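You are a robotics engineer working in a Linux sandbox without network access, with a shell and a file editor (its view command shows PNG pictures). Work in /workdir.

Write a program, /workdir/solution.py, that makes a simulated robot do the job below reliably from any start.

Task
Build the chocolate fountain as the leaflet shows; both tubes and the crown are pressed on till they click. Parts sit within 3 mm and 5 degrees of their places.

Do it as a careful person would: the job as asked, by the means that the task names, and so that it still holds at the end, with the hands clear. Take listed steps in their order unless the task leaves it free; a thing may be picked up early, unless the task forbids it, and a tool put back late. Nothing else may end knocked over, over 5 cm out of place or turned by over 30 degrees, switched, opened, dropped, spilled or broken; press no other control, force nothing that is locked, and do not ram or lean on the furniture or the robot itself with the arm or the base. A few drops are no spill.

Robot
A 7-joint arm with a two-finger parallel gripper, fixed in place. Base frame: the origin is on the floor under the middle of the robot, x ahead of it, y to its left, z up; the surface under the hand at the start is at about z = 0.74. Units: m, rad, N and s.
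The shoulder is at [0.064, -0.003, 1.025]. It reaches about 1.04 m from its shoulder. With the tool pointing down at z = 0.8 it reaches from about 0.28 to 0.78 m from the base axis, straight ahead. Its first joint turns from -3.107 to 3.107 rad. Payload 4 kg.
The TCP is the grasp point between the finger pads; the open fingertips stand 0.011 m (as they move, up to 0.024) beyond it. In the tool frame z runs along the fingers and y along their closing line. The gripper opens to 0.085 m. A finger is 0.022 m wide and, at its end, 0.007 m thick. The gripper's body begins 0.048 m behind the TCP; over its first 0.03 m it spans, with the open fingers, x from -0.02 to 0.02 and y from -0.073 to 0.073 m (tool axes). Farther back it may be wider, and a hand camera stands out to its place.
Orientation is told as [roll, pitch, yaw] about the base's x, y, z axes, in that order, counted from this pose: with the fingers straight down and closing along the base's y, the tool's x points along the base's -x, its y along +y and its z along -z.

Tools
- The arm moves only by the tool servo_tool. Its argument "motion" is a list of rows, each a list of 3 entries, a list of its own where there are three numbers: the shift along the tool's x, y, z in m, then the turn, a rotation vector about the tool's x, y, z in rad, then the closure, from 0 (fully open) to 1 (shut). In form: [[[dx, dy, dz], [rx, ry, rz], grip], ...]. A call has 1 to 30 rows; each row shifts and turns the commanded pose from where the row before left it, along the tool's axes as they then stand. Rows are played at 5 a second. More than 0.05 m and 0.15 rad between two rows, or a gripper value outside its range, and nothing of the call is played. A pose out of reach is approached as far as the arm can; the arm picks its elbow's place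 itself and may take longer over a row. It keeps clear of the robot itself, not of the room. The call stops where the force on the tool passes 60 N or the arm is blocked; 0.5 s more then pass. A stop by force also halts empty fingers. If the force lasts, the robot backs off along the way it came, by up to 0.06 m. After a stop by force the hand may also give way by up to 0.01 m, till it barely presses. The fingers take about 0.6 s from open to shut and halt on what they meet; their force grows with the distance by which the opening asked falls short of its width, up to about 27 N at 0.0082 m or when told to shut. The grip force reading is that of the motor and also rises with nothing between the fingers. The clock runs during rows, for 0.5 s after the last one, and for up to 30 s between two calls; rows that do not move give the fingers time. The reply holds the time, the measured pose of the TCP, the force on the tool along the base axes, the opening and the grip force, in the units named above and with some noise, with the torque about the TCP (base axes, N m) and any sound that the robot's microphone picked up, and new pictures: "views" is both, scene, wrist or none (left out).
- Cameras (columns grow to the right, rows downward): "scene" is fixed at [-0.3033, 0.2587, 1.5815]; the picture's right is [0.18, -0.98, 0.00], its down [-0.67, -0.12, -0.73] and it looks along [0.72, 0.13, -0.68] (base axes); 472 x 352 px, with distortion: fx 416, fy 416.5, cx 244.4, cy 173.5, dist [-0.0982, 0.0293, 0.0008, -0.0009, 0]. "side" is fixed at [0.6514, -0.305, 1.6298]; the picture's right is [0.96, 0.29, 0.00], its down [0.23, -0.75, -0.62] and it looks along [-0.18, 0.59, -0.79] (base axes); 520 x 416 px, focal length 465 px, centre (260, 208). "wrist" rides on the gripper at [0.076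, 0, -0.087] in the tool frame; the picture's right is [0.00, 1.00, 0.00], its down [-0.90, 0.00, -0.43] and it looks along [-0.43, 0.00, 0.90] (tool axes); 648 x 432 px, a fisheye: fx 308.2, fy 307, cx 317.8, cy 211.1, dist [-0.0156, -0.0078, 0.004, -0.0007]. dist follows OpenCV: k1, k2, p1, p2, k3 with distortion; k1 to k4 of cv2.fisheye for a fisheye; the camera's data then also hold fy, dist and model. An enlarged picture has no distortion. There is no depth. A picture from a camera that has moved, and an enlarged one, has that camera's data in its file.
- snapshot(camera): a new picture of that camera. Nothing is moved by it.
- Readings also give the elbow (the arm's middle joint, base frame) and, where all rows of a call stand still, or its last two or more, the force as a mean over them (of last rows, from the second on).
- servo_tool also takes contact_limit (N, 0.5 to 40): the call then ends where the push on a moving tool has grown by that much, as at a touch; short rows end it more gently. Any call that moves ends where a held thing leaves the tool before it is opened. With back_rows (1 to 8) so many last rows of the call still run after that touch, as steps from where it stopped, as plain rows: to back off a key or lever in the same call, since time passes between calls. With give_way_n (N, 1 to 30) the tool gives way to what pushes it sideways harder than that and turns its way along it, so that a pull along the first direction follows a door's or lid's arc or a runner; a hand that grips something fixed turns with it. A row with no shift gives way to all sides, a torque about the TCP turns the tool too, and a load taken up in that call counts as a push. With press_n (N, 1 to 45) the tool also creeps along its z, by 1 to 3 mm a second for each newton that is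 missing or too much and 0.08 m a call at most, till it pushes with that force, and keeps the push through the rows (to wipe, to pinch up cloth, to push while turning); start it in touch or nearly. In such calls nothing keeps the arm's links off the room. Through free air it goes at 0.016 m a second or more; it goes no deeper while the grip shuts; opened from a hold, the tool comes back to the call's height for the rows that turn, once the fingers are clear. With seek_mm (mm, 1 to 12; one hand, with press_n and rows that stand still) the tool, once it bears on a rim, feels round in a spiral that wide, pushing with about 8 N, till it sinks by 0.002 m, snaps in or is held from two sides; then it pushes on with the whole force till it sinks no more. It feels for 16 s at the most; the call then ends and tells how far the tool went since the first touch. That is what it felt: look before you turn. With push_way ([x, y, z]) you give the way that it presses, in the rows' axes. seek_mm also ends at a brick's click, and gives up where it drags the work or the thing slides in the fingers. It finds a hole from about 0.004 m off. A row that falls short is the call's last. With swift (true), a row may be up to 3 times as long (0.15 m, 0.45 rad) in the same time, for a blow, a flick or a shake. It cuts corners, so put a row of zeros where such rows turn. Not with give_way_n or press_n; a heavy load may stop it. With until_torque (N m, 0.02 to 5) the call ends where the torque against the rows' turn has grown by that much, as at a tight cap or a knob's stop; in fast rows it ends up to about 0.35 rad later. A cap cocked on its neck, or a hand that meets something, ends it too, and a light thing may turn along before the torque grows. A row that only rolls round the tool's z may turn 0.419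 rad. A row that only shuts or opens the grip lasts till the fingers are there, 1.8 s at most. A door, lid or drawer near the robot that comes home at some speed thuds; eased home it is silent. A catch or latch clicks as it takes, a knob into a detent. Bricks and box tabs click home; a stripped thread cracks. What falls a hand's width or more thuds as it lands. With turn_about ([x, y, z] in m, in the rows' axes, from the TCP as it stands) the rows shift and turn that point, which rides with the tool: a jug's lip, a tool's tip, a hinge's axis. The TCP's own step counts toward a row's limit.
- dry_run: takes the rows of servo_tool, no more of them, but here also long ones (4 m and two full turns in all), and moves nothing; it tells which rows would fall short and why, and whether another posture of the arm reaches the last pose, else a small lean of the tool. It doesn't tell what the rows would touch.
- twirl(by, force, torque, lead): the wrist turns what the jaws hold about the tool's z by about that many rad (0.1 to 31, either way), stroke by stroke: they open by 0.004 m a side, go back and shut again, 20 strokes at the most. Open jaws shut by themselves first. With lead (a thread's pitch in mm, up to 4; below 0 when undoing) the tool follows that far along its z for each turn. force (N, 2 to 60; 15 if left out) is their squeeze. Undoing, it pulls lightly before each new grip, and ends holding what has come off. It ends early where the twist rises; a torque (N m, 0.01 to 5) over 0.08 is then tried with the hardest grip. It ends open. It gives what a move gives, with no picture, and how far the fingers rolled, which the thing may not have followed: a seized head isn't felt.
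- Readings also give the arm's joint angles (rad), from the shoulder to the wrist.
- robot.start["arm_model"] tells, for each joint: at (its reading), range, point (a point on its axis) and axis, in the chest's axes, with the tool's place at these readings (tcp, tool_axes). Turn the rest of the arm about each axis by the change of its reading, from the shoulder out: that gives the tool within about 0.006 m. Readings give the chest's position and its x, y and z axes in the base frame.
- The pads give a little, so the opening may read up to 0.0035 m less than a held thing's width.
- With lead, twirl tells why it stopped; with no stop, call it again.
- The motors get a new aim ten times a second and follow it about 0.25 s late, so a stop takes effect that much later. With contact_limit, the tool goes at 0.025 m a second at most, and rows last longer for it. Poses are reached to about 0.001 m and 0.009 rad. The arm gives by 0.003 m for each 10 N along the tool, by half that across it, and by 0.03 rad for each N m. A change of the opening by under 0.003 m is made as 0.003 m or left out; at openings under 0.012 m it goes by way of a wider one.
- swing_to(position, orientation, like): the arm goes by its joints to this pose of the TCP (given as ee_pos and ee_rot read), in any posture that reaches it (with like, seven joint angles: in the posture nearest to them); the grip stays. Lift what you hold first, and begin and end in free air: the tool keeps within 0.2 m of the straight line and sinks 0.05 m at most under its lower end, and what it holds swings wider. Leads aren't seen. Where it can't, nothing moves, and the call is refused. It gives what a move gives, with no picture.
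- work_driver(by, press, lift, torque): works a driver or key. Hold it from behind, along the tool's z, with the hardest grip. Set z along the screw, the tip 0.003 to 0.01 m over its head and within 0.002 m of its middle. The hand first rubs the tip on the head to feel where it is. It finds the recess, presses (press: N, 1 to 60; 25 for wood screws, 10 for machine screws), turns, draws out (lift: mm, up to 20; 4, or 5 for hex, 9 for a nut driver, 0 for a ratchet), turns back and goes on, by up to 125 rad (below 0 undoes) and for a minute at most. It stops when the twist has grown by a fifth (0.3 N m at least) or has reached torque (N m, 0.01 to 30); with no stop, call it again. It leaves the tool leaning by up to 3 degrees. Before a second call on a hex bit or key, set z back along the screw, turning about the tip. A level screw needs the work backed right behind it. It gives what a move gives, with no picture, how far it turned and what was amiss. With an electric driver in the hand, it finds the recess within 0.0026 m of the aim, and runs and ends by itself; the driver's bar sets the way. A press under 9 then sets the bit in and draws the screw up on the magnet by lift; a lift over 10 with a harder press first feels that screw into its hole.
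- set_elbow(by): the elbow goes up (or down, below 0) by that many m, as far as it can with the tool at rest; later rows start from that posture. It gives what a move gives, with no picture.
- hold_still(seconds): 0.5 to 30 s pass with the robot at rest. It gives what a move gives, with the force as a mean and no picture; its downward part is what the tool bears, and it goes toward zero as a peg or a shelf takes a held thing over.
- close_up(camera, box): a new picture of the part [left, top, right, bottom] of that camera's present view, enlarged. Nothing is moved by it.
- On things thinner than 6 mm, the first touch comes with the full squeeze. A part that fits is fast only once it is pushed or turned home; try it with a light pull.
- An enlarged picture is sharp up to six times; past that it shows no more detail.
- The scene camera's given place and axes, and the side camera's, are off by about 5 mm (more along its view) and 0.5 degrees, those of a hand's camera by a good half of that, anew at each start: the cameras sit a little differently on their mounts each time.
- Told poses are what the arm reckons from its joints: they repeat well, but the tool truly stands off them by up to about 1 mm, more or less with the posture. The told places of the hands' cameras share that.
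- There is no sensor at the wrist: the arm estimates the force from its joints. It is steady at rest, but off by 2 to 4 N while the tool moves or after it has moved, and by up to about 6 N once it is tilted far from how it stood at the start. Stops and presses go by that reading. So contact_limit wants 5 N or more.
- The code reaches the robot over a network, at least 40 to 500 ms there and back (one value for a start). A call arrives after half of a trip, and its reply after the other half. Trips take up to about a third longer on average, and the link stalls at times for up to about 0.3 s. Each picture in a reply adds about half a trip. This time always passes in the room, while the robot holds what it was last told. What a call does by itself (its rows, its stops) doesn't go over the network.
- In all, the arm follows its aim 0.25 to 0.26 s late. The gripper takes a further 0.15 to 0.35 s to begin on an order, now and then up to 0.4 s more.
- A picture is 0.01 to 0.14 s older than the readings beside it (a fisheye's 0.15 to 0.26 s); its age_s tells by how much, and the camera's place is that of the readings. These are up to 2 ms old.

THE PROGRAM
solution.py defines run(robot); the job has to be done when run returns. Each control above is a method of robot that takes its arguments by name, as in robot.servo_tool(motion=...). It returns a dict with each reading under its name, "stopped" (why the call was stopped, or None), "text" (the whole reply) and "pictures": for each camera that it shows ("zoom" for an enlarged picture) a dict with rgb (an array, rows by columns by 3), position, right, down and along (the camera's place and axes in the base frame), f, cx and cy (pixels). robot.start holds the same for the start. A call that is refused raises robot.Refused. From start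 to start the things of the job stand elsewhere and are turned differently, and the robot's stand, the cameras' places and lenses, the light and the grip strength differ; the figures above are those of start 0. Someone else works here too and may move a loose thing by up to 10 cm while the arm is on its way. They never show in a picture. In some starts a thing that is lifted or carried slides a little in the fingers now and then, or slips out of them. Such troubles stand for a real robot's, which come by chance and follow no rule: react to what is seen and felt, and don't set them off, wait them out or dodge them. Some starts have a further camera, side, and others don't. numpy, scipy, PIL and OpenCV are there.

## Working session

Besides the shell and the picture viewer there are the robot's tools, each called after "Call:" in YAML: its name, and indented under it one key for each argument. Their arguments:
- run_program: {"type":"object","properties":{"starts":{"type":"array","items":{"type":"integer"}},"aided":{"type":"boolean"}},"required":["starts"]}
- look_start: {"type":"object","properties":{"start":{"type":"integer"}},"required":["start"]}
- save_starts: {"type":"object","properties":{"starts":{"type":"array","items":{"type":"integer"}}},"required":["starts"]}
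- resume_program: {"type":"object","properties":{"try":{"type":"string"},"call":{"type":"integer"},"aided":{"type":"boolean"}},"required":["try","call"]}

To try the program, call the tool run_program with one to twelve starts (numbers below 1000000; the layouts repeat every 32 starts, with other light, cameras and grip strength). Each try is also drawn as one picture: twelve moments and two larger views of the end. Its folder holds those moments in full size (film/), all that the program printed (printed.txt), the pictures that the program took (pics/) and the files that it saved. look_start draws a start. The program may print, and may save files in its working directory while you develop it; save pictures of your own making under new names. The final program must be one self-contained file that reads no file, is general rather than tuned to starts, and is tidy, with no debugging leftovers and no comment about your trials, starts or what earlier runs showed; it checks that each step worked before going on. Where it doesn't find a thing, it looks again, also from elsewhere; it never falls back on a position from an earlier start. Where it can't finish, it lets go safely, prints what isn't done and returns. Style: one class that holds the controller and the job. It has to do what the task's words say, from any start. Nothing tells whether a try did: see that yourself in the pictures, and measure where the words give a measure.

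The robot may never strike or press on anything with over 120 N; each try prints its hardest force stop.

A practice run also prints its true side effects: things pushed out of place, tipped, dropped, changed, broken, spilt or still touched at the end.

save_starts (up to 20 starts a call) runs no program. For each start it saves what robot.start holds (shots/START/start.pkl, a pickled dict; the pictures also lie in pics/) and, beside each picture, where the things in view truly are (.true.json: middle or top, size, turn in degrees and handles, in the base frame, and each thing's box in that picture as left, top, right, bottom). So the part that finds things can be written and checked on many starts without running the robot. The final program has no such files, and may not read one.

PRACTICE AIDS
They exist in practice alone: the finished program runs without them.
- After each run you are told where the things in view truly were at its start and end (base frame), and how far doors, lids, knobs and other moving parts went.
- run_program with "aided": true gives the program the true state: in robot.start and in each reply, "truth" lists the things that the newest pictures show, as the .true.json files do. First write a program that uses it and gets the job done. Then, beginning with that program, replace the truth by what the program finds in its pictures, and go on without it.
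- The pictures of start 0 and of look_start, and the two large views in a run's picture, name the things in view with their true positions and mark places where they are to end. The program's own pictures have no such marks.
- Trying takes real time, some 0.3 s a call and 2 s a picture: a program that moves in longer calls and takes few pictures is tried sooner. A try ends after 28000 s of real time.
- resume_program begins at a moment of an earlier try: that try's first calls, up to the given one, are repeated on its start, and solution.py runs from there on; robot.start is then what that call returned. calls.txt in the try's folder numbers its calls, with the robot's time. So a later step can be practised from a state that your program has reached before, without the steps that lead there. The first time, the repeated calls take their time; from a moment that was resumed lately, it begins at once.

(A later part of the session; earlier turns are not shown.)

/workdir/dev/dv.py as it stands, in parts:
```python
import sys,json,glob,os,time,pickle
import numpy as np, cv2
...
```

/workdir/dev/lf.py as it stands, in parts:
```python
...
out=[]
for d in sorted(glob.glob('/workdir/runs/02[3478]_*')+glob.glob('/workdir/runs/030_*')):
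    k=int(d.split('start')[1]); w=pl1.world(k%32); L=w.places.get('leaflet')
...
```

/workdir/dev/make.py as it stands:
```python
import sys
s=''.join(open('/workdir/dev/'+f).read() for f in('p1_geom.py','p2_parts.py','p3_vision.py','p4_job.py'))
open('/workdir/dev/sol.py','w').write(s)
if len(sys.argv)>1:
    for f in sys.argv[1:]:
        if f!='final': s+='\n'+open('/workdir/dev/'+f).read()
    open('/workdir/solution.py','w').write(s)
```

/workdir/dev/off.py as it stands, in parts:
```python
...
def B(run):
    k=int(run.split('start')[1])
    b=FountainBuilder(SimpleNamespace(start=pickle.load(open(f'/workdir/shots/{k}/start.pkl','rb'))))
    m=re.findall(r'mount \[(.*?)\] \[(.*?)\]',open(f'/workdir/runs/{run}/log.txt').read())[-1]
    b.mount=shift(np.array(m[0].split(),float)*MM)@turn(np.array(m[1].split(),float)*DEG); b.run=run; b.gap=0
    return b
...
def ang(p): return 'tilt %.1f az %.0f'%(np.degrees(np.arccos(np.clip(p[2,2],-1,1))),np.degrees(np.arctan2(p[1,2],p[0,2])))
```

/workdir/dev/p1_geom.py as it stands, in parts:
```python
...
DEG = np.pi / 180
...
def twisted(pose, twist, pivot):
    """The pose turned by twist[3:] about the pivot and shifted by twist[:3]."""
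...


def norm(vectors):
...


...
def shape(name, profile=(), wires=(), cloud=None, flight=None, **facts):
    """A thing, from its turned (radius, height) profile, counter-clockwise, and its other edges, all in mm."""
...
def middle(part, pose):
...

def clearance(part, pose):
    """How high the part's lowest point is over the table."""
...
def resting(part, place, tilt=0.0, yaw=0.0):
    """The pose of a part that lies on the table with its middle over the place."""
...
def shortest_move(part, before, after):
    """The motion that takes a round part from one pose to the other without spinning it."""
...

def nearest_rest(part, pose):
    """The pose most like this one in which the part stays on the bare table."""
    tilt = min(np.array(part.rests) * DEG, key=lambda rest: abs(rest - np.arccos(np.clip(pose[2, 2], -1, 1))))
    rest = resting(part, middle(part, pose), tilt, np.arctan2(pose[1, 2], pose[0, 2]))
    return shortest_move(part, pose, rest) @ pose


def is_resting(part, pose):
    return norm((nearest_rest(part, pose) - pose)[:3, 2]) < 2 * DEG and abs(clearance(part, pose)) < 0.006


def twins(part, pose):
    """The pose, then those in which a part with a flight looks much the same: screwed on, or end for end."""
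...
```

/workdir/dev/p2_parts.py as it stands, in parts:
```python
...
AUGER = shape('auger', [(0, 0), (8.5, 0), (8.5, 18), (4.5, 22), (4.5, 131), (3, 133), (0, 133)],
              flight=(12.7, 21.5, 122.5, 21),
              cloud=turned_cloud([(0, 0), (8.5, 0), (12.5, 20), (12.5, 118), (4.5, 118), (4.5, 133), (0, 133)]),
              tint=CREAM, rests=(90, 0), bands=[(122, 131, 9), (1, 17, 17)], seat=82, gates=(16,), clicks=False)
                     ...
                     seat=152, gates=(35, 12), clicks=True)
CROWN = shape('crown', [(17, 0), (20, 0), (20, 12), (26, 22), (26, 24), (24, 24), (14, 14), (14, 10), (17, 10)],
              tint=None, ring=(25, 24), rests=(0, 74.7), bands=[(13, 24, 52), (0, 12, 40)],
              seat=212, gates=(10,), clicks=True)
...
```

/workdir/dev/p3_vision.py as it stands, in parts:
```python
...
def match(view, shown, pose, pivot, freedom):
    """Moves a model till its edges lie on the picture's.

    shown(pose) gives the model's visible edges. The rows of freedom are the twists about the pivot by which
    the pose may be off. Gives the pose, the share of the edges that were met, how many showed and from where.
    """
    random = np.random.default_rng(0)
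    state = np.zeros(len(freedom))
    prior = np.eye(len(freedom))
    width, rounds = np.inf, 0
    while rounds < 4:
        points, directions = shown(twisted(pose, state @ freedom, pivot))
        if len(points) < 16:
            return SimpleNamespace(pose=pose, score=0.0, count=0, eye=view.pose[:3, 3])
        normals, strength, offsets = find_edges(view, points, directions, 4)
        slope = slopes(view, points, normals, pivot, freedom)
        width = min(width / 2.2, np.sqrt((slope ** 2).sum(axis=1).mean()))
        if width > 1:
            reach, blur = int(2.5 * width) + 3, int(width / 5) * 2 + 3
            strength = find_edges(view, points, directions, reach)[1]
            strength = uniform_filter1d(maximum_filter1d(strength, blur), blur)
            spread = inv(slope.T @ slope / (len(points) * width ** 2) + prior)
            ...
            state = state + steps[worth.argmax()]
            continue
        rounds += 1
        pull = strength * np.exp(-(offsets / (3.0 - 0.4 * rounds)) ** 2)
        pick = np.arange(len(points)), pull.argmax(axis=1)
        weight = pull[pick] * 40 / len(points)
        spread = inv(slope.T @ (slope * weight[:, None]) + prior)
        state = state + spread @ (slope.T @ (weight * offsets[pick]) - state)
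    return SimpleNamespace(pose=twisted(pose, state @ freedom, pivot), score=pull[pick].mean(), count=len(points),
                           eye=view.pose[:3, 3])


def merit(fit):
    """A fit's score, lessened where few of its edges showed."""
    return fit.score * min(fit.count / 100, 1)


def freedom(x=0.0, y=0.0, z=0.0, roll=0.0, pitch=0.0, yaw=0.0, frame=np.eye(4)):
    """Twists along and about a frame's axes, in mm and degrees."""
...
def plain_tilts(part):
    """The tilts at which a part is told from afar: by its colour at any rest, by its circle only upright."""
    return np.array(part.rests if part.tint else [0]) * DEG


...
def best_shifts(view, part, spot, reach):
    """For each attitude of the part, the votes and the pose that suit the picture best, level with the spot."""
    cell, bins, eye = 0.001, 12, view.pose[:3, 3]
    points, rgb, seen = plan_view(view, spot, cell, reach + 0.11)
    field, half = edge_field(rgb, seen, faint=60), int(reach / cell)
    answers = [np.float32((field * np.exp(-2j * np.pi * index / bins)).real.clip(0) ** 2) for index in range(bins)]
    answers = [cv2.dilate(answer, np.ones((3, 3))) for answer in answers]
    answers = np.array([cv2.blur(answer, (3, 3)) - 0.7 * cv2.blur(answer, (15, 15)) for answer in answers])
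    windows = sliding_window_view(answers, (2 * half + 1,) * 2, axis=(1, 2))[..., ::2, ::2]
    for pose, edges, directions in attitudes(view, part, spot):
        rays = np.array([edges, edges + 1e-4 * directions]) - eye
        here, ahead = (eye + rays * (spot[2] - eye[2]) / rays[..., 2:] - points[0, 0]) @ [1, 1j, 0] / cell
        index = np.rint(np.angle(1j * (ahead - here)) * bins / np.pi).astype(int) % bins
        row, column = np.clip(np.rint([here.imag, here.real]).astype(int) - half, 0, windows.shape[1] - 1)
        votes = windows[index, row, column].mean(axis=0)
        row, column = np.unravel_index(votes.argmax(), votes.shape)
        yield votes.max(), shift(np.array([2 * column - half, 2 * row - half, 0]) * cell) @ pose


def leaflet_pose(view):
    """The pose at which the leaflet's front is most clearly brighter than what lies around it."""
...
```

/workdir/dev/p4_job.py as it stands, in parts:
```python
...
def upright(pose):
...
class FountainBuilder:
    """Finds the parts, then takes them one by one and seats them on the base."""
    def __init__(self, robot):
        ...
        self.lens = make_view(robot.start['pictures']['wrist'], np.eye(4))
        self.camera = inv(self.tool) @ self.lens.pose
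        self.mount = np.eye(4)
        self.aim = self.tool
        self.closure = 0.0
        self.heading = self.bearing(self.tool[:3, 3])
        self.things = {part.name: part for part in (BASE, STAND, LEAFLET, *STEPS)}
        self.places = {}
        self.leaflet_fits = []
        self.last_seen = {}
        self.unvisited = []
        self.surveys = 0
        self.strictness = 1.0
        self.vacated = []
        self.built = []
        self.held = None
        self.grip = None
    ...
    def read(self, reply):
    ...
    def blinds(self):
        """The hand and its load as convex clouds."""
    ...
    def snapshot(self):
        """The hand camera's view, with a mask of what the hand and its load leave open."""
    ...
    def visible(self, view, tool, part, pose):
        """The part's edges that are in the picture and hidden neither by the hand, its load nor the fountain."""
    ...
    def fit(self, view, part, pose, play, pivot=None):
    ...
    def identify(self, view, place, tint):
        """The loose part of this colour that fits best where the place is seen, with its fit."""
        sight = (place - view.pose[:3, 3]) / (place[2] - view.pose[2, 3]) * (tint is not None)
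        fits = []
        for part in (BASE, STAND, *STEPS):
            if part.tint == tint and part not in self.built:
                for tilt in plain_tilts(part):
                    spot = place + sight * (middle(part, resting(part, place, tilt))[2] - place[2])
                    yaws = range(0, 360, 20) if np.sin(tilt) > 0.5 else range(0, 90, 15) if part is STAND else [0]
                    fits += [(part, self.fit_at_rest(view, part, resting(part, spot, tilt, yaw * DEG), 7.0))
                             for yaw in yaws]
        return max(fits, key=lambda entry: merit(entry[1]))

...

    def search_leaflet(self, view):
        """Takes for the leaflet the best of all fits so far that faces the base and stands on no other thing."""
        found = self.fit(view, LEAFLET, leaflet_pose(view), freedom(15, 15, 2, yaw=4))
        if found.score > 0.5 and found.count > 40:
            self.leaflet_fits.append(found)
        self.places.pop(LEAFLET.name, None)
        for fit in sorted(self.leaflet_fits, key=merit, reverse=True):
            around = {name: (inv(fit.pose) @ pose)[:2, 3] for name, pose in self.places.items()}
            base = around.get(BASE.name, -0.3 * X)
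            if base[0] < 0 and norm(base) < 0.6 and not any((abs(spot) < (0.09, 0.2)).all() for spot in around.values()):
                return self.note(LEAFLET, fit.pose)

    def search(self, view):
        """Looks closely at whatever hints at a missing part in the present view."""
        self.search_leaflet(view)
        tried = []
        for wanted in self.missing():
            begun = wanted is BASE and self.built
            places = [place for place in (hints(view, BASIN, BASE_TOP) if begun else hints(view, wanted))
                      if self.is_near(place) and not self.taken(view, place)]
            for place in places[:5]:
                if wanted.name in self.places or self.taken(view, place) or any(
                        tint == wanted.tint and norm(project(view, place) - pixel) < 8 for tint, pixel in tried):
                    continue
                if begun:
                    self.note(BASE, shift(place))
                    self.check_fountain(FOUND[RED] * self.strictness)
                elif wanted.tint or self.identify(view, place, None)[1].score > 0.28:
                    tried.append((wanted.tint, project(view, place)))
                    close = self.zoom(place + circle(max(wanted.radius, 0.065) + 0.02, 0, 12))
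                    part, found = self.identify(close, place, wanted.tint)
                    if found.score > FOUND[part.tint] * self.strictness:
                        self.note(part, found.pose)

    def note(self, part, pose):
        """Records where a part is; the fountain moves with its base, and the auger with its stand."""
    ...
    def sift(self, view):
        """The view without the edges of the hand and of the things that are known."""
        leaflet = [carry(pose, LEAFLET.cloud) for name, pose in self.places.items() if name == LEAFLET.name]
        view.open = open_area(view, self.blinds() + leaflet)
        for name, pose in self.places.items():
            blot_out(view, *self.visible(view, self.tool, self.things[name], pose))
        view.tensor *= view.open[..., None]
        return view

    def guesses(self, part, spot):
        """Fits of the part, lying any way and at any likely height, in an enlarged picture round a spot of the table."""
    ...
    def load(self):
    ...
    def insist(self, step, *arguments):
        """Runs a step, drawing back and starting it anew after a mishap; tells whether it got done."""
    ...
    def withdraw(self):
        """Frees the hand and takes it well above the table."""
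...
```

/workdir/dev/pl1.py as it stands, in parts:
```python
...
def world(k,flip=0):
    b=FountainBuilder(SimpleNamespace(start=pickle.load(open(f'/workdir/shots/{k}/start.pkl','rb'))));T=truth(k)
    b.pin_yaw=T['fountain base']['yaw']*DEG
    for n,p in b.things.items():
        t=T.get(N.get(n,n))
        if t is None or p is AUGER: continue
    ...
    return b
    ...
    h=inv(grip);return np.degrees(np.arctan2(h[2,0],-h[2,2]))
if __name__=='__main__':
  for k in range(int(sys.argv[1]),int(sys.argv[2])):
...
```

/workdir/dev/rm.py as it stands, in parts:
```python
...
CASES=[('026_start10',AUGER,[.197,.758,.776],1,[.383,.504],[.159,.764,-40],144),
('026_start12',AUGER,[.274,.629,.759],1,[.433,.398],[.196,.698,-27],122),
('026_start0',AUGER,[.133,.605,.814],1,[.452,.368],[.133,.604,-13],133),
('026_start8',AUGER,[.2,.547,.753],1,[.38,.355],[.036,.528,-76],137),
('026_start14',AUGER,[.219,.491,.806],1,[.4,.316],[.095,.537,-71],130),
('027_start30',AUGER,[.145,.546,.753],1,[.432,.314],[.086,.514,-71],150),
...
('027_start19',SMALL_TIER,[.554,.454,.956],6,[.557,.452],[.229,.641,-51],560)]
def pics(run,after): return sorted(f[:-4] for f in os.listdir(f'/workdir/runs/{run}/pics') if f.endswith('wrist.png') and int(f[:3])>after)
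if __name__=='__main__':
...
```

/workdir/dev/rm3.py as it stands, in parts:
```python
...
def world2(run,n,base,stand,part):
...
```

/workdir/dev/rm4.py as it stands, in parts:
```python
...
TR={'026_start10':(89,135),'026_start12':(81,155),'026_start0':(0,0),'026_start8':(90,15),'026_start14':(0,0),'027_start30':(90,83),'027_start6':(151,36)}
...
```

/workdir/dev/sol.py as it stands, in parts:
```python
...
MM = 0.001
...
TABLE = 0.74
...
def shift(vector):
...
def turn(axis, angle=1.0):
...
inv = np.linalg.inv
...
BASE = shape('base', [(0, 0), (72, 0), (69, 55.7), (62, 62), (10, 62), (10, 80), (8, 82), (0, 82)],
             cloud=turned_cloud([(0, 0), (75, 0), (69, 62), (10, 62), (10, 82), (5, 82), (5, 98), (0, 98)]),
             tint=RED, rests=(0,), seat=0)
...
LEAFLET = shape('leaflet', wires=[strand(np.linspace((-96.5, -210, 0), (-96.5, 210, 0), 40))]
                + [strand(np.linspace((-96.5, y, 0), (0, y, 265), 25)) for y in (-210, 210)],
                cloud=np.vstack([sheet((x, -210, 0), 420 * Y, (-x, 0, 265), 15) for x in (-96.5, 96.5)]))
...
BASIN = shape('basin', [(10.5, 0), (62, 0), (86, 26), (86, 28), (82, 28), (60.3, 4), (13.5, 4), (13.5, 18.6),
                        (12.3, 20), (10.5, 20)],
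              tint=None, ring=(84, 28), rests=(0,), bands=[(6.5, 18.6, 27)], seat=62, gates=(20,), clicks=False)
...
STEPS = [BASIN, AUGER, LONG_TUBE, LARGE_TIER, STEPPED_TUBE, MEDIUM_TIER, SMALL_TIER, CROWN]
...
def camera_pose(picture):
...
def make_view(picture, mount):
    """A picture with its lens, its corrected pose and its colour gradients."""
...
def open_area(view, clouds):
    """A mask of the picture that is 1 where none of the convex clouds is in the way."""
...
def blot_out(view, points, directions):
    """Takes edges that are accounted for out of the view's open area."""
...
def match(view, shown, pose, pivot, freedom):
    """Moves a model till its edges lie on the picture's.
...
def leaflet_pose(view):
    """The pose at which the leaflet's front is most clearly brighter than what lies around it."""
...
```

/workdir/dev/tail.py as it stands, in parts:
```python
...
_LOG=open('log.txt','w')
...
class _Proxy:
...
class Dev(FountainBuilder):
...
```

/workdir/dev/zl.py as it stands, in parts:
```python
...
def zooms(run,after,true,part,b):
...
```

View /workdir/dev/t.png

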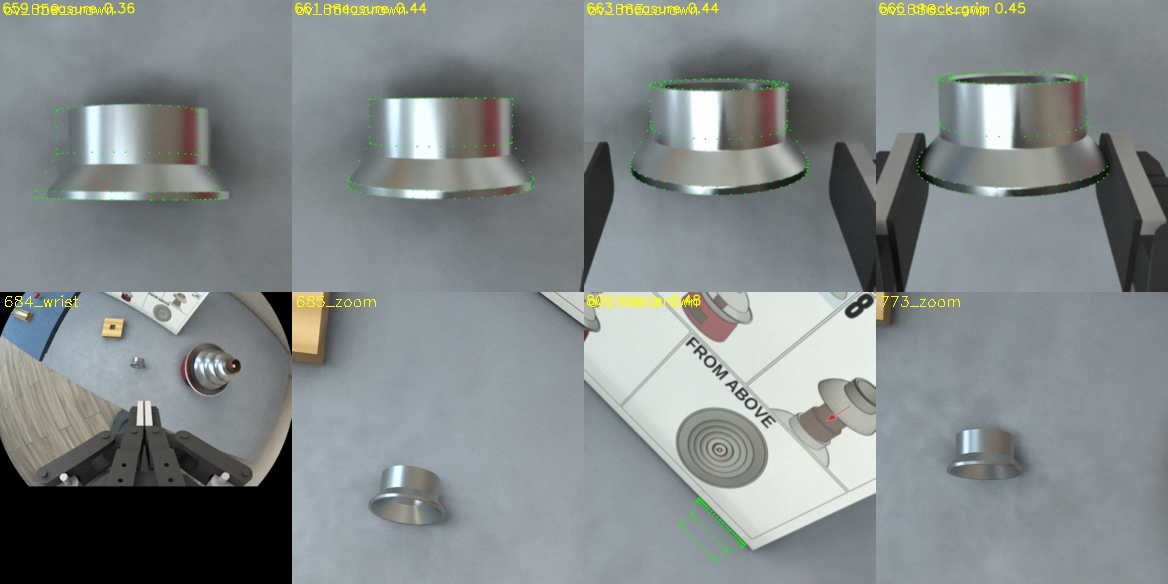

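```bash
cd /workdir/dev && cat > rp.py <<'EOF'
from off import *
import pl1, copy
NAMES={p.name:p for p in STEPS}
def searches(run):
    L=open(f'/workdir/runs/{run}/log.txt').read().split('\n'); out=[]; base=None; n=0; part=None
    for i,l in enumerate(L):
        m=re.search(r'fountain score.* at \[\s*(\S+)\s+(\S+)\s+(\S+?)\s*\]',l)
        if m: base=np.array([float(m[1]),float(m[2])])*MM
        m=re.match(r'>+search_fallen (.*)',l)
        if m:
            part=NAMES[m[1]]; calls=[]; true=None
            for l2 in L[i+1:i+30]:
                c=re.match(r'\s+#(\d+) ',l2)
                if c: calls.append(int(c[1]))
                t=re.search(r'TRUE \((\[.*?\]), (\S+), (\S+)\)',l2)
                if t: true=(np.array(eval(t[1])),float(t[2])); break
            if true is None: continue
            gaps=[(a,b) for a,b in zip(calls,calls[1:]) if b-a>8]
            if gaps: out.append((run,part,base,true,gaps[0]))
    return out
def load_case(c):
    run,part,base,true,(a,z)=c
    k=int(run.split('start')[1]); b=B(run) if os.path.exists(f'/workdir/shots/{k}/start.pkl') else None
    w=pl1.world(k%32); b.places=w.places; b.auger_is_loose=part is not BASIN
    b.built=STEPS[:STEPS.index(part)]; b.note(BASE,shift([*base,TABLE])); b.places.pop(part.name,None)
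    return b
def pics_of(run):
    return sorted((int(f.split('_')[0]),f[:-4]) for f in os.listdir(f'/workdir/runs/{run}/pics') if f.endswith('.png'))
def views(b,c):
    run,part,base,true,(a,z)=c; P=pics_of(run); names=[n for _,n in P]
    # runs of >=8 zooms after a wrist picture
    blocks=[]
    for i,n in enumerate(names):
        if 'wrist' in n:
            j=i+1
            while j<len(names) and 'zoom' in names[j] and P[j][0]==P[j-1][0]+1: j+=1
            if j-i-1>=8: blocks.append((P[i][0],names[i:j]))
    return blocks
if __name__=='__main__':
    for d in sorted(glob.glob('/workdir/runs/028_*')+glob.glob('/workdir/runs/030_*')):
        run=d.split('/')[-1]; S=searches(run)
        if S:
            print(run,[(c[1].name,c[4],c[3][0].tolist(),c[3][1]) for c in S][:6]); print('   ',[(n,len(x)-1) for n,x in views(None,S[0])][:12])
EOF
python rp.py; head -c 600 ../runs/030_start6/calls.txt; sed -n 640,646p ../runs/030_start6/calls.txt | cut -c1-200
```

```text
028_start0 [('auger', (118, 132), [0.132, 0.604, 0.814], 0.0)]
    []
028_start10 [('auger', (110, 124), [0.211, 0.736, 0.806], 0.0)]
    []
028_start12 [('auger', (107, 121), [0.304, 0.617, 0.806], 0.0)]
    []
028_start14 [('auger', (111, 125), [0.221, 0.492, 0.806], 0.0)]
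    []
028_start30 [('auger', (104, 115), [0.086, 0.514, 0.814], 0.0)]
    []
028_start41 [('auger', (109, 121), [0.215, 0.648, 0.814], 0.0)]
    []
028_start45 [('auger', (109, 123), [0.298, 0.702, 0.753], 90.0), ('auger', (194, 208), [0.377, 0.437, 0.841], 70.0), ('auger', (262, 276), [0.462, 0.447, 0.827], 102.0)]
    []
028_start8 [('auger', (127, 138), [0.154, 0.532, 0.753], 90.0)]
    []
030_start15 [('auger', (164, 176), [0.586, 0.391, 0.83], 0.0), ('large tier', (425, 438), [0.577, 0.016, 0.895], 22.0), ('crown', (762, 775), [0.436, 0.145, 0.752], 180.0)]
    [(818, 10)]
030_start19 [('auger', (121, 133), [0.229, 0.641, 0.814], 0.0)]
    []
030_start40 [('auger', (132, 143), [0.069, 0.463, 0.765], 108.0)]
    []
030_start42 [('auger', (137, 148), [0.158, 0.764, 0.814], 0.0)]
    []
030_start44 [('auger', (145, 159), [0.279, 0.64, 0.806], 0.0), ('crown', (652, 665), [0.582, 0.294, 0.752], 180.0)]
    [(708, 10)]
030_start45 [('auger', (154, 166), [0.189, 0.695, 0.814], 16.0), ('long tube', (313, 327), [0.129, 0.151, 0.086], 123.0), ('long tube', (380, 394), [0.129, 0.151, 0.086], 123.0), ('long tube', (440, 454), [0.129, 0.151, 0.086], 123.0), ('long tube', (507, 521), [0.129, 0.151, 0.086], 123.0), ('long tube', (584, 598), [0.129, 0.151, 0.086], 123.0)]
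    [(427, 8), (490, 9), (560, 10), (640, 11), (708, 10), (776, 11), (839, 11), (916, 8), (996, 11), (1077, 11), (1148, 11)]
030_start6 [('auger', (134, 146), [0.166, 0.646, 0.814], 0.0), ('crown', (631, 644), [0.212, 0.494, 0.762], 75.0), ('crown', (716, 729), [0.216, 0.499, 0.762], 75.0), ('crown', (788, 801), [0.216, 0.499, 0.762], 75.0), ('crown', (856, 869), [0.216, 0.499, 0.762], 75.0), ('crown', (948, 960), [0.216, 0.499, 0.762], 75.0)]
    [(684, 10), (772, 10), (915, 10), (1010, 9), (1080, 10), (1147, 9), (1219, 10), (1288, 11)]
1 1.0 s servo_tool
2 3.3 s servo_tool
3 7.8 s swing_to
4 12.3 s swing_to
5 13.4 s hold_still
6 13.6 s snapshot
7 14.1 s close_up
8 15.4 s close_up
9 16.8 s close_up
10 17.2 s close_up
11 17.9 s close_up
12 19.5 s swing_to
13 20.7 s hold_still
14 20.8 s snapshot
15 21.4 s close_up
16 21.8 s close_up
17 25.2 s swing_to
18 27.5 s swing_to
19 28.7 s hold_still
20 28.8 s snapshot
21 29.1 s close_up
22 29.6 s close_up
23 32.5 s swing_to
24 33.6 s hold_still
25 33.7 s snapshot
26 34.1 s close_up
27 38.1 s swing_to
28 41.1 s swing_to
29 42.3 s hold_still
30 42.4 s close_up
31 44.9 s swing_to
32 46.0 s640 976.2 s close_up
641 979.5 s close_up
642 982.2 s close_up
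643 987.1 s swing_to
644 988.2 s hold_still
645 988.4 s close_up
646 990.1 s swing_to
```

```bash
cd /workdir/dev && python - <<'EOF'
def sub(f,a,b,n=1):
    s=open(f).read(); assert s.count(a)==n,(f,a,s.count(a))
    open(f,'w').write(s.replace(a,b))
V='p3_vision.py'; G='p1_geom.py'; J='p4_job.py'
sub(V,"""            return SimpleNamespace(pose=pose, score=0.0, count=0, eye=view.pose[:3, 3])""","""            return SimpleNamespace(pose=pose, score=0.0, merit=0.0, count=0, eye=view.pose[:3, 3])""")
sub(V,"""    return SimpleNamespace(pose=twisted(pose, state @ freedom, pivot), score=pull[pick].mean(), count=len(points),
                           eye=view.pose[:3, 3])


def merit(fit):
    \"\"\"A fit's score, lessened where few of its edges showed.\"\"\"
    return fit.score * min(fit.count / 100, 1)
""","""    met, whole = (np.linalg.det(normals.T * weights @ normals) for weights in (pull[pick], 1))
    return SimpleNamespace(pose=twisted(pose, state @ freedom, pivot), score=pull[pick].mean(), count=len(points),
                           merit=np.sqrt(max(met, 0) / (whole + 1)) * min(len(points) / 100, 1), eye=view.pose[:3, 3])


def merit(fit):
    return fit.merit if NEW else fit.score * min(fit.count / 100, 1)
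NEW=1;SPLIT=1
""")
sub(V,"""        index = np.rint(np.angle(1j * (ahead - here)) * bins / np.pi).astype(int) % bins
""","""        normals = (1j * (ahead - here) / np.abs(ahead - here)) ** 2
        index = np.rint(np.angle(normals) * bins / (2 * np.pi)).astype(int) % bins
""")
sub(V,"""        votes = windows[index, row, column].mean(axis=0)
""","""        votes = windows[index, row, column]
        if SPLIT:
            main = (normals * normals.sum().conj()).real > 0
            votes = np.sqrt(np.prod([(votes[way].sum(axis=0) / max(way.sum(), 1)).clip(0) for way in (main, ~main)], axis=0))
        else: votes=votes.mean(axis=0)
""")
sub(G,'''def nearest_rest(part, pose):
    """The pose most like this one in which the part stays on the bare table."""
    tilt = min(np.array(part.rests) * DEG, key=lambda rest: abs(rest - np.arccos(np.clip(pose[2, 2], -1, 1))))
    rest = resting(part, middle(part, pose), tilt, np.arctan2(pose[1, 2], pose[0, 2]))
    return shortest_move(part, pose, rest) @ pose


def is_resting(part, pose):
    return norm((nearest_rest(part, pose) - pose)[:3, 2]) < 2 * DEG and abs(clearance(part, pose)) < 0.006
''','''def is_resting(part, pose):
    """Whether the part would stay like this on the bare table."""
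    tilt = np.arccos(np.clip(pose[2, 2], -1, 1)) / DEG
    return np.abs(np.array(part.rests) - tilt).min() < 2 and abs(clearance(part, pose)) < 0.006
''')
EOF
python make.py; sed -n 1,30p rm.py; cat > cp.py <<'EOF'
from rp import *
# crown profile
b=B('030_start6'); data=[]
for n in ('685','773','916'):
    V(b,{'685':'684','773':'772','916':'915'}[n]+'_wrist'); t=b.tool; data.append((t,V(b,n+'_zoom')))
for z1 in (12,13,14,14.5,15,16):
  o=[]
  for z2,r2 in((22,26),):
    P=shape('crown',[(17, 0), (20, 0), (20, z1), (26, z2), (26, 24), (24, 24), (14, 14), (14, 10), (17, 10)],rests=(0,74.7),tint=None)
    for t,v in data:
        b.tool=t; b.places={}
        f=max((b.fit(v,P,resting(P,[.216,.499],74.7*DEG,a*DEG),freedom(3,3,2,3,3,6)) for a in range(-130,-70,10)),key=lambda f:f.score)
        o.append('%.2f/%.2f %s'%(f.score,f.merit,ang(f.pose)))
  print(z1,o)
EOF
python cp.py
```

```text
from off import *
# run, part, true middle, known things {part:(xy)}, built count
def world(run,n_built,base,stand,loose={}):
    b=B(run); b.auger_is_loose=True
    b.built=STEPS[:n_built]; b.note(BASE,shift([*base,TABLE])); b.note(STAND,resting(STAND,stand[:2],0,stand[2]*DEG)); 
    for p,xy in loose.items() if isinstance(loose,dict) else loose: b.note(p,resting(p,xy))
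    return b
CASES=[('026_start10',AUGER,[.197,.758,.776],1,[.383,.504],[.159,.764,-40],144),
('026_start12',AUGER,[.274,.629,.759],1,[.433,.398],[.196,.698,-27],122),
('026_start0',AUGER,[.133,.605,.814],1,[.452,.368],[.133,.604,-13],133),
('026_start8',AUGER,[.2,.547,.753],1,[.38,.355],[.036,.528,-76],137),
('026_start14',AUGER,[.219,.491,.806],1,[.4,.316],[.095,.537,-71],130),
('027_start30',AUGER,[.145,.546,.753],1,[.432,.314],[.086,.514,-71],150),
('027_start6',CROWN,[.142,.591,.763],7,[.417,.404],[.167,.648,-25],660),
('027_start19',SMALL_TIER,[.554,.454,.956],6,[.557,.452],[.229,.641,-51],560)]
def pics(run,after): return sorted(f[:-4] for f in os.listdir(f'/workdir/runs/{run}/pics') if f.endswith('wrist.png') and int(f[:3])>after)
if __name__=='__main__':
  for run,part,true,n,base,stand,after in CASES:
    b=world(run,n,base,stand); true=np.array(true); k=0
    for name in pics(run,after)[:8]:
        v=V(b,name); px=project(v,true)
        if norm(true[:2]-v.pose[:2,3])>0.25 or v.open[int(px[1]),int(px[0])]<.5: continue
        k+=1
        if k>2: break
        t0=time.time()
        spot=np.r_[true[:2]+[0.07,-0.08],TABLE+0.02] if true[2]<0.79 else np.r_[true[:2]+[0.07,-0.08],TABLE+0.07] if true[2]<.9 else np.r_[base,TABLE+0.21]
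        c=sorted(best_shifts(v,part,spot,0.2 if true[2]<.9 else 0.06),key=lambda e:-e[0])
        d=lambda p: norm(project(v,middle(part,p))-px)
        print(run,name[:3],'%.1fs'%(time.time()-t0),' | '.join('%.2f d%.0f'%(s,d(p))+(' '+ang(p) if d(p)<15 else '') for s,p in c[:4]))
12 ['0.49/0.48 tilt 74.6 az -116', '0.46/0.46 tilt 74.3 az -111', '0.00/0.00 tilt 74.7 az -130']
13 ['0.49/0.48 tilt 74.6 az -116', '0.46/0.46 tilt 74.2 az -111', '0.00/0.00 tilt 74.7 az -130']
14 ['0.50/0.50 tilt 74.6 az -116', '0.46/0.47 tilt 74.3 az -111', '0.00/0.00 tilt 74.7 az -130']
14.5 ['0.51/0.51 tilt 74.7 az -116', '0.48/0.48 tilt 74.3 az -111', '0.00/0.00 tilt 74.7 az -130']
15 ['0.53/0.52 tilt 74.6 az -116', '0.52/0.51 tilt 74.3 az -111', '0.00/0.00 tilt 74.7 az -130']
16 ['0.48/0.48 tilt 74.6 az -116', '0.46/0.45 tilt 74.3 az -111', '0.00/0.00 tilt 74.7 az -130']
```

```bash
cd /workdir/dev && sed -i 's/(20, 0), (20, 12), (26, 22)/(20, 0), (20, 15), (26, 22)/; s/(0, 12, 40)/(0, 15, 40)/; s/rests=(0, 74.7)/rests=(0, 74.7, 180)/' p2_parts.py && python make.py && cat > ev.py <<'EOF'
from rp import *
from zl import zooms, CASES
from rm3 import world2
from rm4 import TR
def table_spot(v):
    c=(v.size/2-v.centre)/v.focal; d=v.pose[:3,:3]@np.r_[c,1]; e=v.pose[:3,3]; return e+d*(TABLE-e[2])/d[2]
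def okf(part,true,tr):
    t,a=np.array(tr)*DEG; ax=np.array([np.sin(t)*np.cos(a),np.sin(t)*np.sin(a),np.cos(t)])
    return lambda p: norm(middle(part,p)-true)<0.022 and (abs(p[:3,2]@ax) if part is AUGER else p[:3,2]@ax)>0.95
jobs=[]
for run,first,true,tr in (('030_start6',684,[.216,.499,.762],(74.7,-116)),('030_start6',772,[.216,.499,.762],(74.7,-111)),('030_start15',818,[.436,.145,.752],(180,0)),('030_start44',708,[.582,.294,.752],(180,0))):
    c=[c for c in searches(run) if c[1] is CROWN][0]; b=load_case(c); names=dict(views(b,c))[first]; V(b,names[0]); t=b.tool
    vs=[V(b,n) for n in names[1:]]; jobs.append((run+':%d'%first,b,t,[(v,table_spot(v)) for v in vs],CROWN,okf(CROWN,np.array(true),tr)))
for run,part,true,n,base,stand,after in CASES[:7]:
    b=world2(run,n,base,stand,part); true=np.array(true)
    for name,v in zooms(run,after,true,part,b)[:2]:
        eye=v.pose[:3,3]; spot=true+[0.03,-0.035,0]; spot=spot+(eye-spot)*(TABLE-spot[2])/(eye[2]-spot[2])
        jobs.append((run+':'+name[:3],b,v.tool,[(v,spot)],part,okf(part,true,TR[run])))
b=world2('028_start45',1,[.4492,.4173],None,AUGER)
for after,upto,true,tr in ((230,244,[.377,.437,.841],(70,164)),(303,318,[.462,.447,.827],(102,-162))):
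    true=np.array(true)
    for name,v in [z for z in zooms('028_start45',after,true,AUGER,b) if int(z[0][:3])<upto][:2]:
        eye=v.pose[:3,3]; spot=true+[0.03,-0.035,0]; spot=spot+(eye-spot)*(TABLE-spot[2])/(eye[2]-spot[2])
        jobs.append(('028_45:'+name[:3],b,v.tool,[(v,spot)],AUGER,okf(AUGER,true,tr)))
if __name__=='__main__':
  for name,b,t,vs,part,ok in jobs[int(sys.argv[1])::2]:
    b.tool=t; b.gap=0; o=[]
    for cfg in eval(sys.argv[2]):
        sol.NEW,sol.SPLIT=cfg; fits=[]
        for v0,spot in vs:
            v=copy.deepcopy(v0); b.zoom=lambda pts:v; fits+=b.guesses(part,spot)
        o.append('%.2f/%.2f'%(max([merit(f) for f in fits if ok(f.pose)],default=0),max([merit(f) for f in fits if not ok(f.pose)],default=0)))
    print(name,part.name,*o,flush=True)
EOF
(OMP_NUM_THREADS=1 timeout 570 python ev.py 0 '((0,0),(1,0),(1,1))' > e0.txt 2>&1 &  OMP_NUM_THREADS=1 timeout 570 python ev.py 1 '((0,0),(1,0),(1,1))' > e1.txt 2>&1; wait); sort e0.txt e1.txt
```

```text
026_start0:143 auger 0.62/0.00 0.62/0.00 0.62/0.00
026_start0:155 auger 0.65/0.36 0.66/0.36 0.66/0.00
026_start10:155 auger 0.56/0.32 0.56/0.30 0.56/0.34
026_start10:169 auger 0.53/0.00 0.53/0.00 0.53/0.00
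026_start12:149 auger 0.57/0.00 0.57/0.42 0.51/0.42
026_start12:253 auger 0.48/0.00 0.47/0.00 0.47/0.39
026_start14:142 auger 0.54/0.44 0.54/0.43 0.54/0.43
026_start8:143 auger 0.66/0.00 0.66/0.00 0.66/0.00
026_start8:148 auger 0.52/0.00 0.52/0.00 0.52/0.00
027_start30:160 auger 0.51/0.00 0.50/0.00 0.50/0.00
027_start30:161 auger 0.53/0.00 0.52/0.00 0.52/0.00
027_start6:666 crown 0.62/0.00 0.62/0.00 0.62/0.00
027_start6:683 crown 0.66/0.00 0.65/0.00 0.65/0.00
028_45:232 auger 0.52/0.00 0.51/0.00 0.51/0.00
028_45:235 auger 0.50/0.00 0.50/0.00 0.50/0.00
028_45:305 auger 0.54/0.00 0.54/0.00 0.54/0.00
028_45:308 auger 0.51/0.00 0.51/0.00 0.51/0.00
030_start15:818 crown 0.74/0.51 0.74/0.32 0.74/0.32
030_start44:708 crown 0.73/0.89 0.73/0.46 0.73/0.46
030_start6:684 crown 0.55/0.53 0.56/0.38 0.52/0.38
030_start6:772 crown 0.52/0.50 0.50/0.34 0.50/0.42
```

```bash
cd /workdir/dev && python - <<'EOF'
def sub(f,a,b,n=1):
    s=open(f).read(); assert s.count(a)==n,(f,a,s.count(a))
    open(f,'w').write(s.replace(a,b))
V='p3_vision.py'; J='p4_job.py'
sub(V,"score=0.0, merit=0.0, count=0","score=0.0, count=0")
sub(V,"""    return SimpleNamespace(pose=twisted(pose, state @ freedom, pivot), score=pull[pick].mean(), count=len(points),
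                           merit=np.sqrt(max(met, 0) / (whole + 1)) * min(len(points) / 100, 1), eye=view.pose[:3, 3])


def merit(fit):
    return fit.merit if NEW else fit.score * min(fit.count / 100, 1)
NEW=1;SPLIT=1
""","""    return SimpleNamespace(pose=twisted(pose, state @ freedom, pivot), score=np.sqrt(max(met, 0) / (whole + 1)),
                           count=len(points), eye=view.pose[:3, 3])


def merit(fit):
    \"\"\"A fit's score, lessened where few of its edges showed.\"\"\"
    return fit.score * min(fit.count / 100, 1)
""")
sub(V,"""    the pose may be off. Gives the pose, the share of the edges that were met, how many showed and from where.
""","""    the pose may be off. Gives the pose, a score, how many edges showed and from where. The score is the share of
    the edges that were met, as a geometric mean over two directions, so that one straight edge counts for little.
""")
sub(V,"""        normals = (1j * (ahead - here) / np.abs(ahead - here)) ** 2
        index = np.rint(np.angle(normals) * bins / (2 * np.pi)).astype(int) % bins
""","""        index = np.rint(np.angle(1j * (ahead - here)) * bins / np.pi).astype(int) % bins
""")
sub(V,"""        votes = windows[index, row, column]
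        if SPLIT:
            main = (normals * normals.sum().conj()).real > 0
            votes = np.sqrt(np.prod([(votes[way].sum(axis=0) / max(way.sum(), 1)).clip(0) for way in (main, ~main)], axis=0))
        else: votes=votes.mean(axis=0)
""","""        votes = windows[index, row, column].mean(axis=0)
""")
sub(V,'''    """The tilts at which a part is told from afar: by its colour at any rest, by its circle only upright."""
    return np.array(part.rests if part.tint else [0]) * DEG
''','''    """The tilts at which a part is told from afar: by its colour at any rest, by its circle only where that is level."""
    return [tilt * DEG for tilt in part.rests if part.tint or tilt % 180 == 0]
''')
sub(V,"""    for tilt in plain_tilts(part):
        points, votes = ring""","""    for tilt in plain_tilts(part) if part.tint else [0]:
        points, votes = ring""")
EOF
python make.py; cat lf.py
```

```text
from off import *
import pl1
b=FountainBuilder(SimpleNamespace(start=pickle.load(open('/workdir/shots/0/start.pkl','rb'))))
out=[]
for d in sorted(glob.glob('/workdir/runs/02[3478]_*')+glob.glob('/workdir/runs/030_*')):
    k=int(d.split('start')[1]); w=pl1.world(k%32); L=w.places.get('leaflet')
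    p0=load(d+'/pics/000_wrist'); o=[]
    for f in sorted(glob.glob(d+'/pics/*wrist.png'))[1:5]:
        p=load(f[:-4]); v=make_view(p,np.eye(4)); b.gap=0; b.tool=camera_pose(p)@inv(b.camera); v.open=open_area(v,b.blinds())
        fit=b.fit(v,LEAFLET,leaflet_pose(v),freedom(15,15,2,yaw=4))
        err=norm((fit.pose-L)[:2,3]) if L is not None else -1
        cl=carry(fit.pose,LEAFLET.cloud); things=np.vstack([w.places[n][:3,3] for n in w.places if n!='leaflet'])
        loc=carry(inv(fit.pose),things); inside=((np.abs(loc[:,0])<0.1)&(np.abs(loc[:,1])<0.21)).sum()
        out.append((d[-11:],os.path.basename(f)[:3],fit.score,fit.count,err,inside))
pickle.dump(out,open('lf.pkl','wb'))
T=[o for o in out if 0<=o[4]<0.03]; F=[o for o in out if o[4]>=0.03]
print(len(T),len(F),len(out))
print('true',np.sort([o[2] for o in T if o[3]>40]).round(2).tolist())
print('false',[(o[0],o[1],round(o[2],2),o[3],round(o[4],2),int(o[5])) for o in sorted(F,key=lambda o:-o[2]) if o[3]>25][:14])
runs=sorted(set(o[0] for o in out)); print('best true per run',[round(max([o[2] for o in T if o[0]==r and o[3]>40],default=0),2) for r in runs])
```

```bash
cd /workdir/dev && timeout 570 python lf.py; cat ../runs/024_start11/log.txt | grep "mount\|pin yaw"; grep -n "#40[3-6] " ../runs/024_start11/log.txt | cut -c1-100; sed -n 400,408p ../runs/024_start11/calls.txt;  sed -n 654,660p ../runs/030_start19/calls.txt; sed -n 441,447p ../runs/024_start21/calls.txt
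```

```text
45 31 168
true [0.37, 0.39, 0.4, 0.43, 0.43, 0.43, 0.44, 0.46, 0.47, 0.47, 0.47, 0.48, 0.48, 0.48, 0.48, 0.49, 0.5, 0.52, 0.52, 0.55, 0.57, 0.57, 0.58, 0.58, 0.59, 0.59, 0.6, 0.6, 0.61, 0.61, 0.62, 0.62, 0.63, 0.63, 0.65, 0.67, 0.67, 0.69, 0.69, 0.7, 0.7, 0.71, 0.72, 0.8]
false [('/023_start4', '050', np.float64(0.25), 66, np.float64(0.6), 2), ('030_start43', '012', np.float64(0.23), 56, np.float64(0.17), 0), ('/028_start0', '028', np.float64(0.22), 47, np.float64(0.16), 1), ('/028_start8', '025', np.float64(0.21), 76, np.float64(1.28), 0), ('/028_start8', '008', np.float64(0.2), 78, np.float64(1.18), 0), ('028_start41', '030', np.float64(0.19), 70, np.float64(0.83), 0), ('030_start42', '025', np.float64(0.19), 55, np.float64(0.21), 0), ('024_start18', '030', np.float64(0.18), 55, np.float64(0.16), 0), ('024_start11', '028', np.float64(0.18), 69, np.float64(0.44), 2), ('024_start11', '008', np.float64(0.17), 70, np.float64(1.02), 0), ('/023_start3', '018', np.float64(0.17), 78, np.float64(1.13), 0), ('/027_start9', '029', np.float64(0.16), 71, np.float64(0.83), 0), ('024_start18', '034', np.float64(0.16), 71, np.float64(0.16), 1), ('030_start43', '035', np.float64(0.15), 68, np.float64(0.45), 2)]
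best true per run [np.float64(0.62), np.float64(0.8), np.float64(0.67), np.float64(0.65), np.float64(0.6), np.float64(0.6), np.float64(0.69), np.float64(0.7), np.float64(0.71), np.float64(0.59), np.float64(0.5), 0, np.float64(0.7), 0, 0, 0, 0, 0, 0, 0, 0, 0, 0, 0, 0, 0, np.float64(0.48), 0, 0, np.float64(0.62), 0, np.float64(0.69), 0, np.float64(0.63), 0, 0, 0, np.float64(0.67), np.float64(0.55), 0, 0, 0]
    mount [-2.4 -0.8  1.4] [ 0.07 -0.04  0.07]
    pin yaw -43.26423052791655
623:  #403 553.6 servo  4x d[0. 0. 0.] r0.0 -> p[389.6, 509.8, 980.1] f[0.7, -0.2, 0.5] gap 68.0 gf 
624:  #404 556.0 servo  9x d[ -0.  -0. -90.] r0.0 -> p[385.5, 502.6, 1070.0] f[0.4, 0.5, 0.5] gap 68
630:  #406 557.3 swing [ 1.    0.77  0.    0.74  0.    1.63 -0.01] dq0.00 -> p[389.1, 509.5, 1035.7]
400 549.3 s servo_tool
401 550.3 s servo_tool
402 551.6 s servo_tool
403 553.6 s servo_tool
404 556.0 s servo_tool
405 556.1 s close_up
406 557.3 s swing_to
407 558.4 s hold_still
408 560.2 s servo_tool
654 1187.4 s servo_tool
655 1189.6 s servo_tool
656 1192.5 s servo_tool
657 1193.0 s close_up
658 1195.2 s servo_tool
659 1198.1 s servo_tool
660 1199.3 s servo_tool
441 642.9 s servo_tool
442 644.5 s servo_tool
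443 646.4 s servo_tool
444 649.0 s servo_tool
445 649.2 s close_up
446 650.5 s swing_to
447 651.8 s hold_still
```

```bash
cd /workdir/dev && cat > lf3.py <<'EOF'
from off import *
b=FountainBuilder(SimpleNamespace(start=pickle.load(open('/workdir/shots/0/start.pkl','rb'))))
for d in sorted(glob.glob('/workdir/runs/02[34]_*')+glob.glob('/workdir/runs/030_*'))[int(sys.argv[1])::2]:
    o=[]
    for f in sorted(glob.glob(d+'/pics/*wrist.png'))[1:14]:
        p=load(f[:-4]); v=make_view(p,np.eye(4)); b.gap=0.03; b.tool=camera_pose(p)@inv(b.camera); v.open=open_area(v,b.blinds())
        fit=b.fit(v,LEAFLET,leaflet_pose(v),freedom(15,15,2,yaw=4))
        if fit.count>40: o.append((fit.score,fit.pose[:2,3]))
    best=max(o,key=lambda e:e[0])
    print(d[-11:],'first2 %.2f'%max(s for s,_ in o[:2]),'same',' '.join('%.2f(%.0f)'%(s,norm(p-best[1])*1e3) for s,p in o if norm(p-best[1])<.04 and s>0.3),'| other max %.2f'%max([s for s,p in o if norm(p-best[1])>=.04],default=0),flush=True)
EOF
(OMP_NUM_THREADS=1 timeout 570 python lf3.py 0 > e0.txt 2>&1 &  OMP_NUM_THREADS=1 timeout 570 python lf3.py 1 > e1.txt 2>&1; wait); sort e0.txt e1.txt
```

```text
/023_start1 first2 0.62 same 0.52(6) 0.62(2) 0.52(9) 0.57(2) 0.65(0) 0.62(3) | other max 0.15
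/023_start2 first2 0.72 same 0.72(4) 0.49(7) 0.80(0) 0.56(11) | other max 0.24
/023_start3 first2 0.61 same 0.61(5) 0.67(0) 0.50(18) | other max 0.29
/023_start4 first2 0.65 same 0.65(4) 0.71(0) | other max 0.25
/024_start5 first2 0.48 same 0.48(22) 0.43(23) 0.60(0) 0.56(6) 0.59(1) 0.44(25) | other max 0.35
/030_start6 first2 0.12 same 0.59(13) 0.90(0) 0.59(8) 0.54(13) 0.49(11) 0.45(6) 0.34(29) | other max 0.17
024_start11 first2 0.50 same 0.50(0) 0.37(2) | other max 0.39
024_start13 first2 0.74 same 0.67(3) 0.74(0) 0.48(22) 0.67(5) 0.67(2) | other max 0.19
024_start18 first2 0.70 same 0.70(3) 0.46(4) 0.49(16) 0.72(5) 0.48(9) 0.85(0) 0.63(1) 0.49(6) | other max 0.22
024_start20 first2 0.65 same 0.59(9) 0.65(0) 0.55(6) 0.39(19) 0.49(5) | other max 0.30
024_start21 first2 0.55 same 0.52(12) 0.55(11) 0.64(0) 0.61(2) 0.54(1) 0.62(2) 0.61(8) 0.41(20) 0.41(12) | other max 0.24
024_start23 first2 0.35 same 0.60(1) 0.71(1) 0.75(0) 0.32(14) | other max 0.35
024_start24 first2 0.61 same 0.53(9) 0.61(12) 0.66(0) 0.61(11) 0.64(1) 0.53(7) 0.50(17) 0.62(4) | other max 0.22
024_start25 first2 0.66 same 0.66(21) 0.64(3) 0.51(20) 0.48(22) 0.37(23) 0.55(21) 0.66(2) 0.77(2) 0.78(0) | other max 0.39
024_start26 first2 0.54 same 0.54(17) 0.88(0) | other max 0.22
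024_start29 first2 0.75 same 0.75(0) 0.72(4) 0.71(2) 0.69(3) 0.55(5) | other max 0.22
024_start31 first2 0.53 same 0.53(9) 0.41(24) 0.60(0) 0.57(7) 0.56(1) 0.42(7) 0.39(19) | other max 0.18
030_start15 first2 0.67 same 0.67(4) 0.58(13) 0.70(0) 0.58(1) 0.66(1) 0.63(3) 0.56(13) 0.50(13) 0.62(3) | other max 0.19
030_start19 first2 0.78 same 0.48(9) 0.78(0) 0.75(1) 0.70(10) 0.66(7) 0.67(12) 0.67(8) 0.58(2) 0.47(19) | other max 0.28
030_start40 first2 0.59 same 0.59(3) 0.57(11) 0.67(10) 0.59(1) 0.77(0) 0.55(9) 0.63(4) 0.60(1) 0.59(1) | other max 0.10
030_start42 first2 0.55 same 0.55(2) 0.48(17) 0.62(1) 0.66(0) 0.42(13) 0.51(3) 0.41(13) | other max 0.30
030_start43 first2 0.23 same 0.38(20) 0.56(0) | other max 0.25
030_start44 first2 0.27 same 0.65(2) 0.67(5) 0.70(0) 0.62(4) 0.58(1) 0.65(6) 0.51(3) 0.56(1) 0.59(2) | other max 0.27
030_start45 first2 0.75 same 0.63(2) 0.75(3) 0.79(0) 0.73(1) 0.64(1) 0.73(2) | other max 0.27
```

```bash
cd /workdir/dev && python - <<'EOF'
def sub(f,a,b,n=1):
    s=open(f).read(); assert s.count(a)==n,(f,a,s.count(a))
    open(f,'w').write(s.replace(a,b))
J='p4_job.py'
s=open(J).read(); a=s.index("    def search_leaflet"); z=s.index("    def search(self, view)")
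open(J,'w').write(s[:a]+s[z:])
sub(J,"""        self.search_leaflet(view)
""","""        found = self.fit(view, LEAFLET, leaflet_pose(view), freedom(15, 15, 2, yaw=4))
        if found.score > self.leaflet_score and found.count > 40:
            self.leaflet_score = found.score
            self.note(LEAFLET, found.pose)
""")
sub(J,"self.leaflet_fits = []","self.leaflet_score = 0.4")
sub(J,"""            blot_out(view, *self.visible(view, self.tool, self.things[name], pose))
""","""            blot_out(view, *self.visible(view, self.tool, self.things[name], pose))
""")
EOF
python make.py; cat > rs.py <<'EOF'

# ---- DEV resume after the crown
def run(robot):
    b=Dev(_Proxy(robot))
    r=robot.snapshot(camera='scene'); t=[x for x in r['truth'] if x['name']=='fountain base'][0]
    b.mount=shift(np.array(MOUNT[0])*MM)@turn(np.array(MOUNT[1])*DEG)
    b.built=list(STEPS); b.pin_yaw=0.0; b.note(BASE,shift([*t['centre'][:2],TABLE])); b.snaps=3; b.pops=1; b.opening=b.gap; b.closure=1-b.gap/0.085
    b.missing=lambda: []
    b.insist(b.press_on,CROWN,0.043,0.024,30)
    b.withdraw(); print(b.snaps,b.pops)
    _LOG.flush(); print(''.join(l[:150]+'\n' for l in open('log.txt').read().split('\n') if l.startswith('  #'))[-1500:])
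EOF
grep -h "mount" ../runs/024_start11/log.txt ../runs/024_start21/log.txt ../runs/030_start19/log.txt ../runs/030_start40/log.txt; python - <<'EOF'
import pickle
s=pickle.load(open('/workdir/shots/0/start.pkl','rb')); print(s.keys())
EOF
grep -n "robot.start" p4_job.py
```

```text
    mount [-2.4 -0.8  1.4] [ 0.07 -0.04  0.07]
    mount [ 1.3 -1.4  3.3] [ 0.22  0.05 -0.02]
    mount [-2.  -0.8  7. ] [-0.29 -0.03  0.04]
    mount [ 0.   1.  -0.8] [0.19 0.1  0.05]
dict_keys(['stopped', 'text', 't', 'ee_pos', 'ee_rot', 'ft_force', 'moment', 'finger_gap', 'grip_force', 'joint angles', 'elbow', 'chest position', 'chest axes', 'pictures', 'arm_model'])
53:        self.read(robot.start)
54:        model = robot.start['arm_model']
55:        points = np.array(model['point'] + [model['tcp']]) @ robot.start['chest axes'] + robot.start['chest position']
59:        self.lens = make_view(robot.start['pictures']['wrist'], np.eye(4))
```

```bash
cd /workdir/dev && grep -l "arm_model" *.py | tr '\n' ' '; python - <<'EOF'
import pickle,re
s=pickle.load(open('/workdir/shots/0/start.pkl','rb'))
t=open('rs.py').read()
t=t.replace("    b=Dev(_Proxy(robot))\n","""    px=_Proxy(robot); st=dict(robot.hold_still(seconds=0.5)); st['arm_model']=robot.start.get('arm_model') or %r
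    st['pictures']=robot.snapshot(camera='wrist')['pictures']; px.start=st
    b=Dev(px)
"""%s['arm_model'])
t=t.replace("MOUNT[0]","min(MOUNTS,key=lambda m:norm(np.array(m[2])-t['centre'][:2]))[0]").replace("MOUNT[1]","min(MOUNTS,key=lambda m:norm(np.array(m[2])-t['centre'][:2]))[1]")
t+="\nMOUNTS=[([-2.4,-.8,1.4],[.07,-.04,.07],[.389,.51]),([1.3,-1.4,3.3],[.22,.05,-.02],[.511,.394]),([-2,-.8,7],[-.29,-.03,.04],[.556,.45]),([0,1,-.8],[.19,.1,.05],[.381,.357])]\n"
open('rs.py','w').write(t)
EOF
python make.py tail.py rs.py; tail -20 ../solution.py | cut -c1-200
```

```text
base.py p4_job.py p4_old.py p4_v2.py p4_v3.py p4_v4.py p4_v5.py sol.py summ.py     try: b.build()
    except Exception:
        _log(_tb.format_exc()); print(_tb.format_exc()[-300:])
    _log('END t %.0f calls %d cpu %.0f'%(b.reply['t'],b.robot.n,_time.process_time()-t0))


# ---- DEV resume after the crown
def run(robot):
    px=_Proxy(robot); st=dict(robot.hold_still(seconds=0.5)); st['arm_model']=robot.start.get('arm_model') or {'at': [0.96848, 0.29444, -0.04294, 1.53711, 0.0103, 1.31127, 2.13175], 'range': [[-3.0543
    st['pictures']=robot.snapshot(camera='wrist')['pictures']; px.start=st
    b=Dev(px)
    r=robot.snapshot(camera='scene'); t=[x for x in r['truth'] if x['name']=='fountain base'][0]
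    b.mount=shift(np.array(min(MOUNTS,key=lambda m:norm(np.array(m[2])-t['centre'][:2]))[0])*MM)@turn(np.array(min(MOUNTS,key=lambda m:norm(np.array(m[2])-t['centre'][:2]))[1])*DEG)
    b.built=list(STEPS); b.pin_yaw=0.0; b.note(BASE,shift([*t['centre'][:2],TABLE])); b.snaps=3; b.pops=1; b.opening=b.gap; b.closure=1-b.gap/0.085
    b.missing=lambda: []
    b.insist(b.press_on,CROWN,0.043,0.024,30)
    b.withdraw(); print(b.snaps,b.pops)
    _LOG.flush(); print(''.join(l[:150]+'\n' for l in open('log.txt').read().split('\n') if l.startswith('  #'))[-1500:])

MOUNTS=[([-2.4,-.8,1.4],[.07,-.04,.07],[.389,.51]),([1.3,-1.4,3.3],[.22,.05,-.02],[.511,.394]),([-2,-.8,7],[-.29,-.03,.04],[.556,.45]),([0,1,-.8],[.19,.1,.05],[.381,.357])]
```

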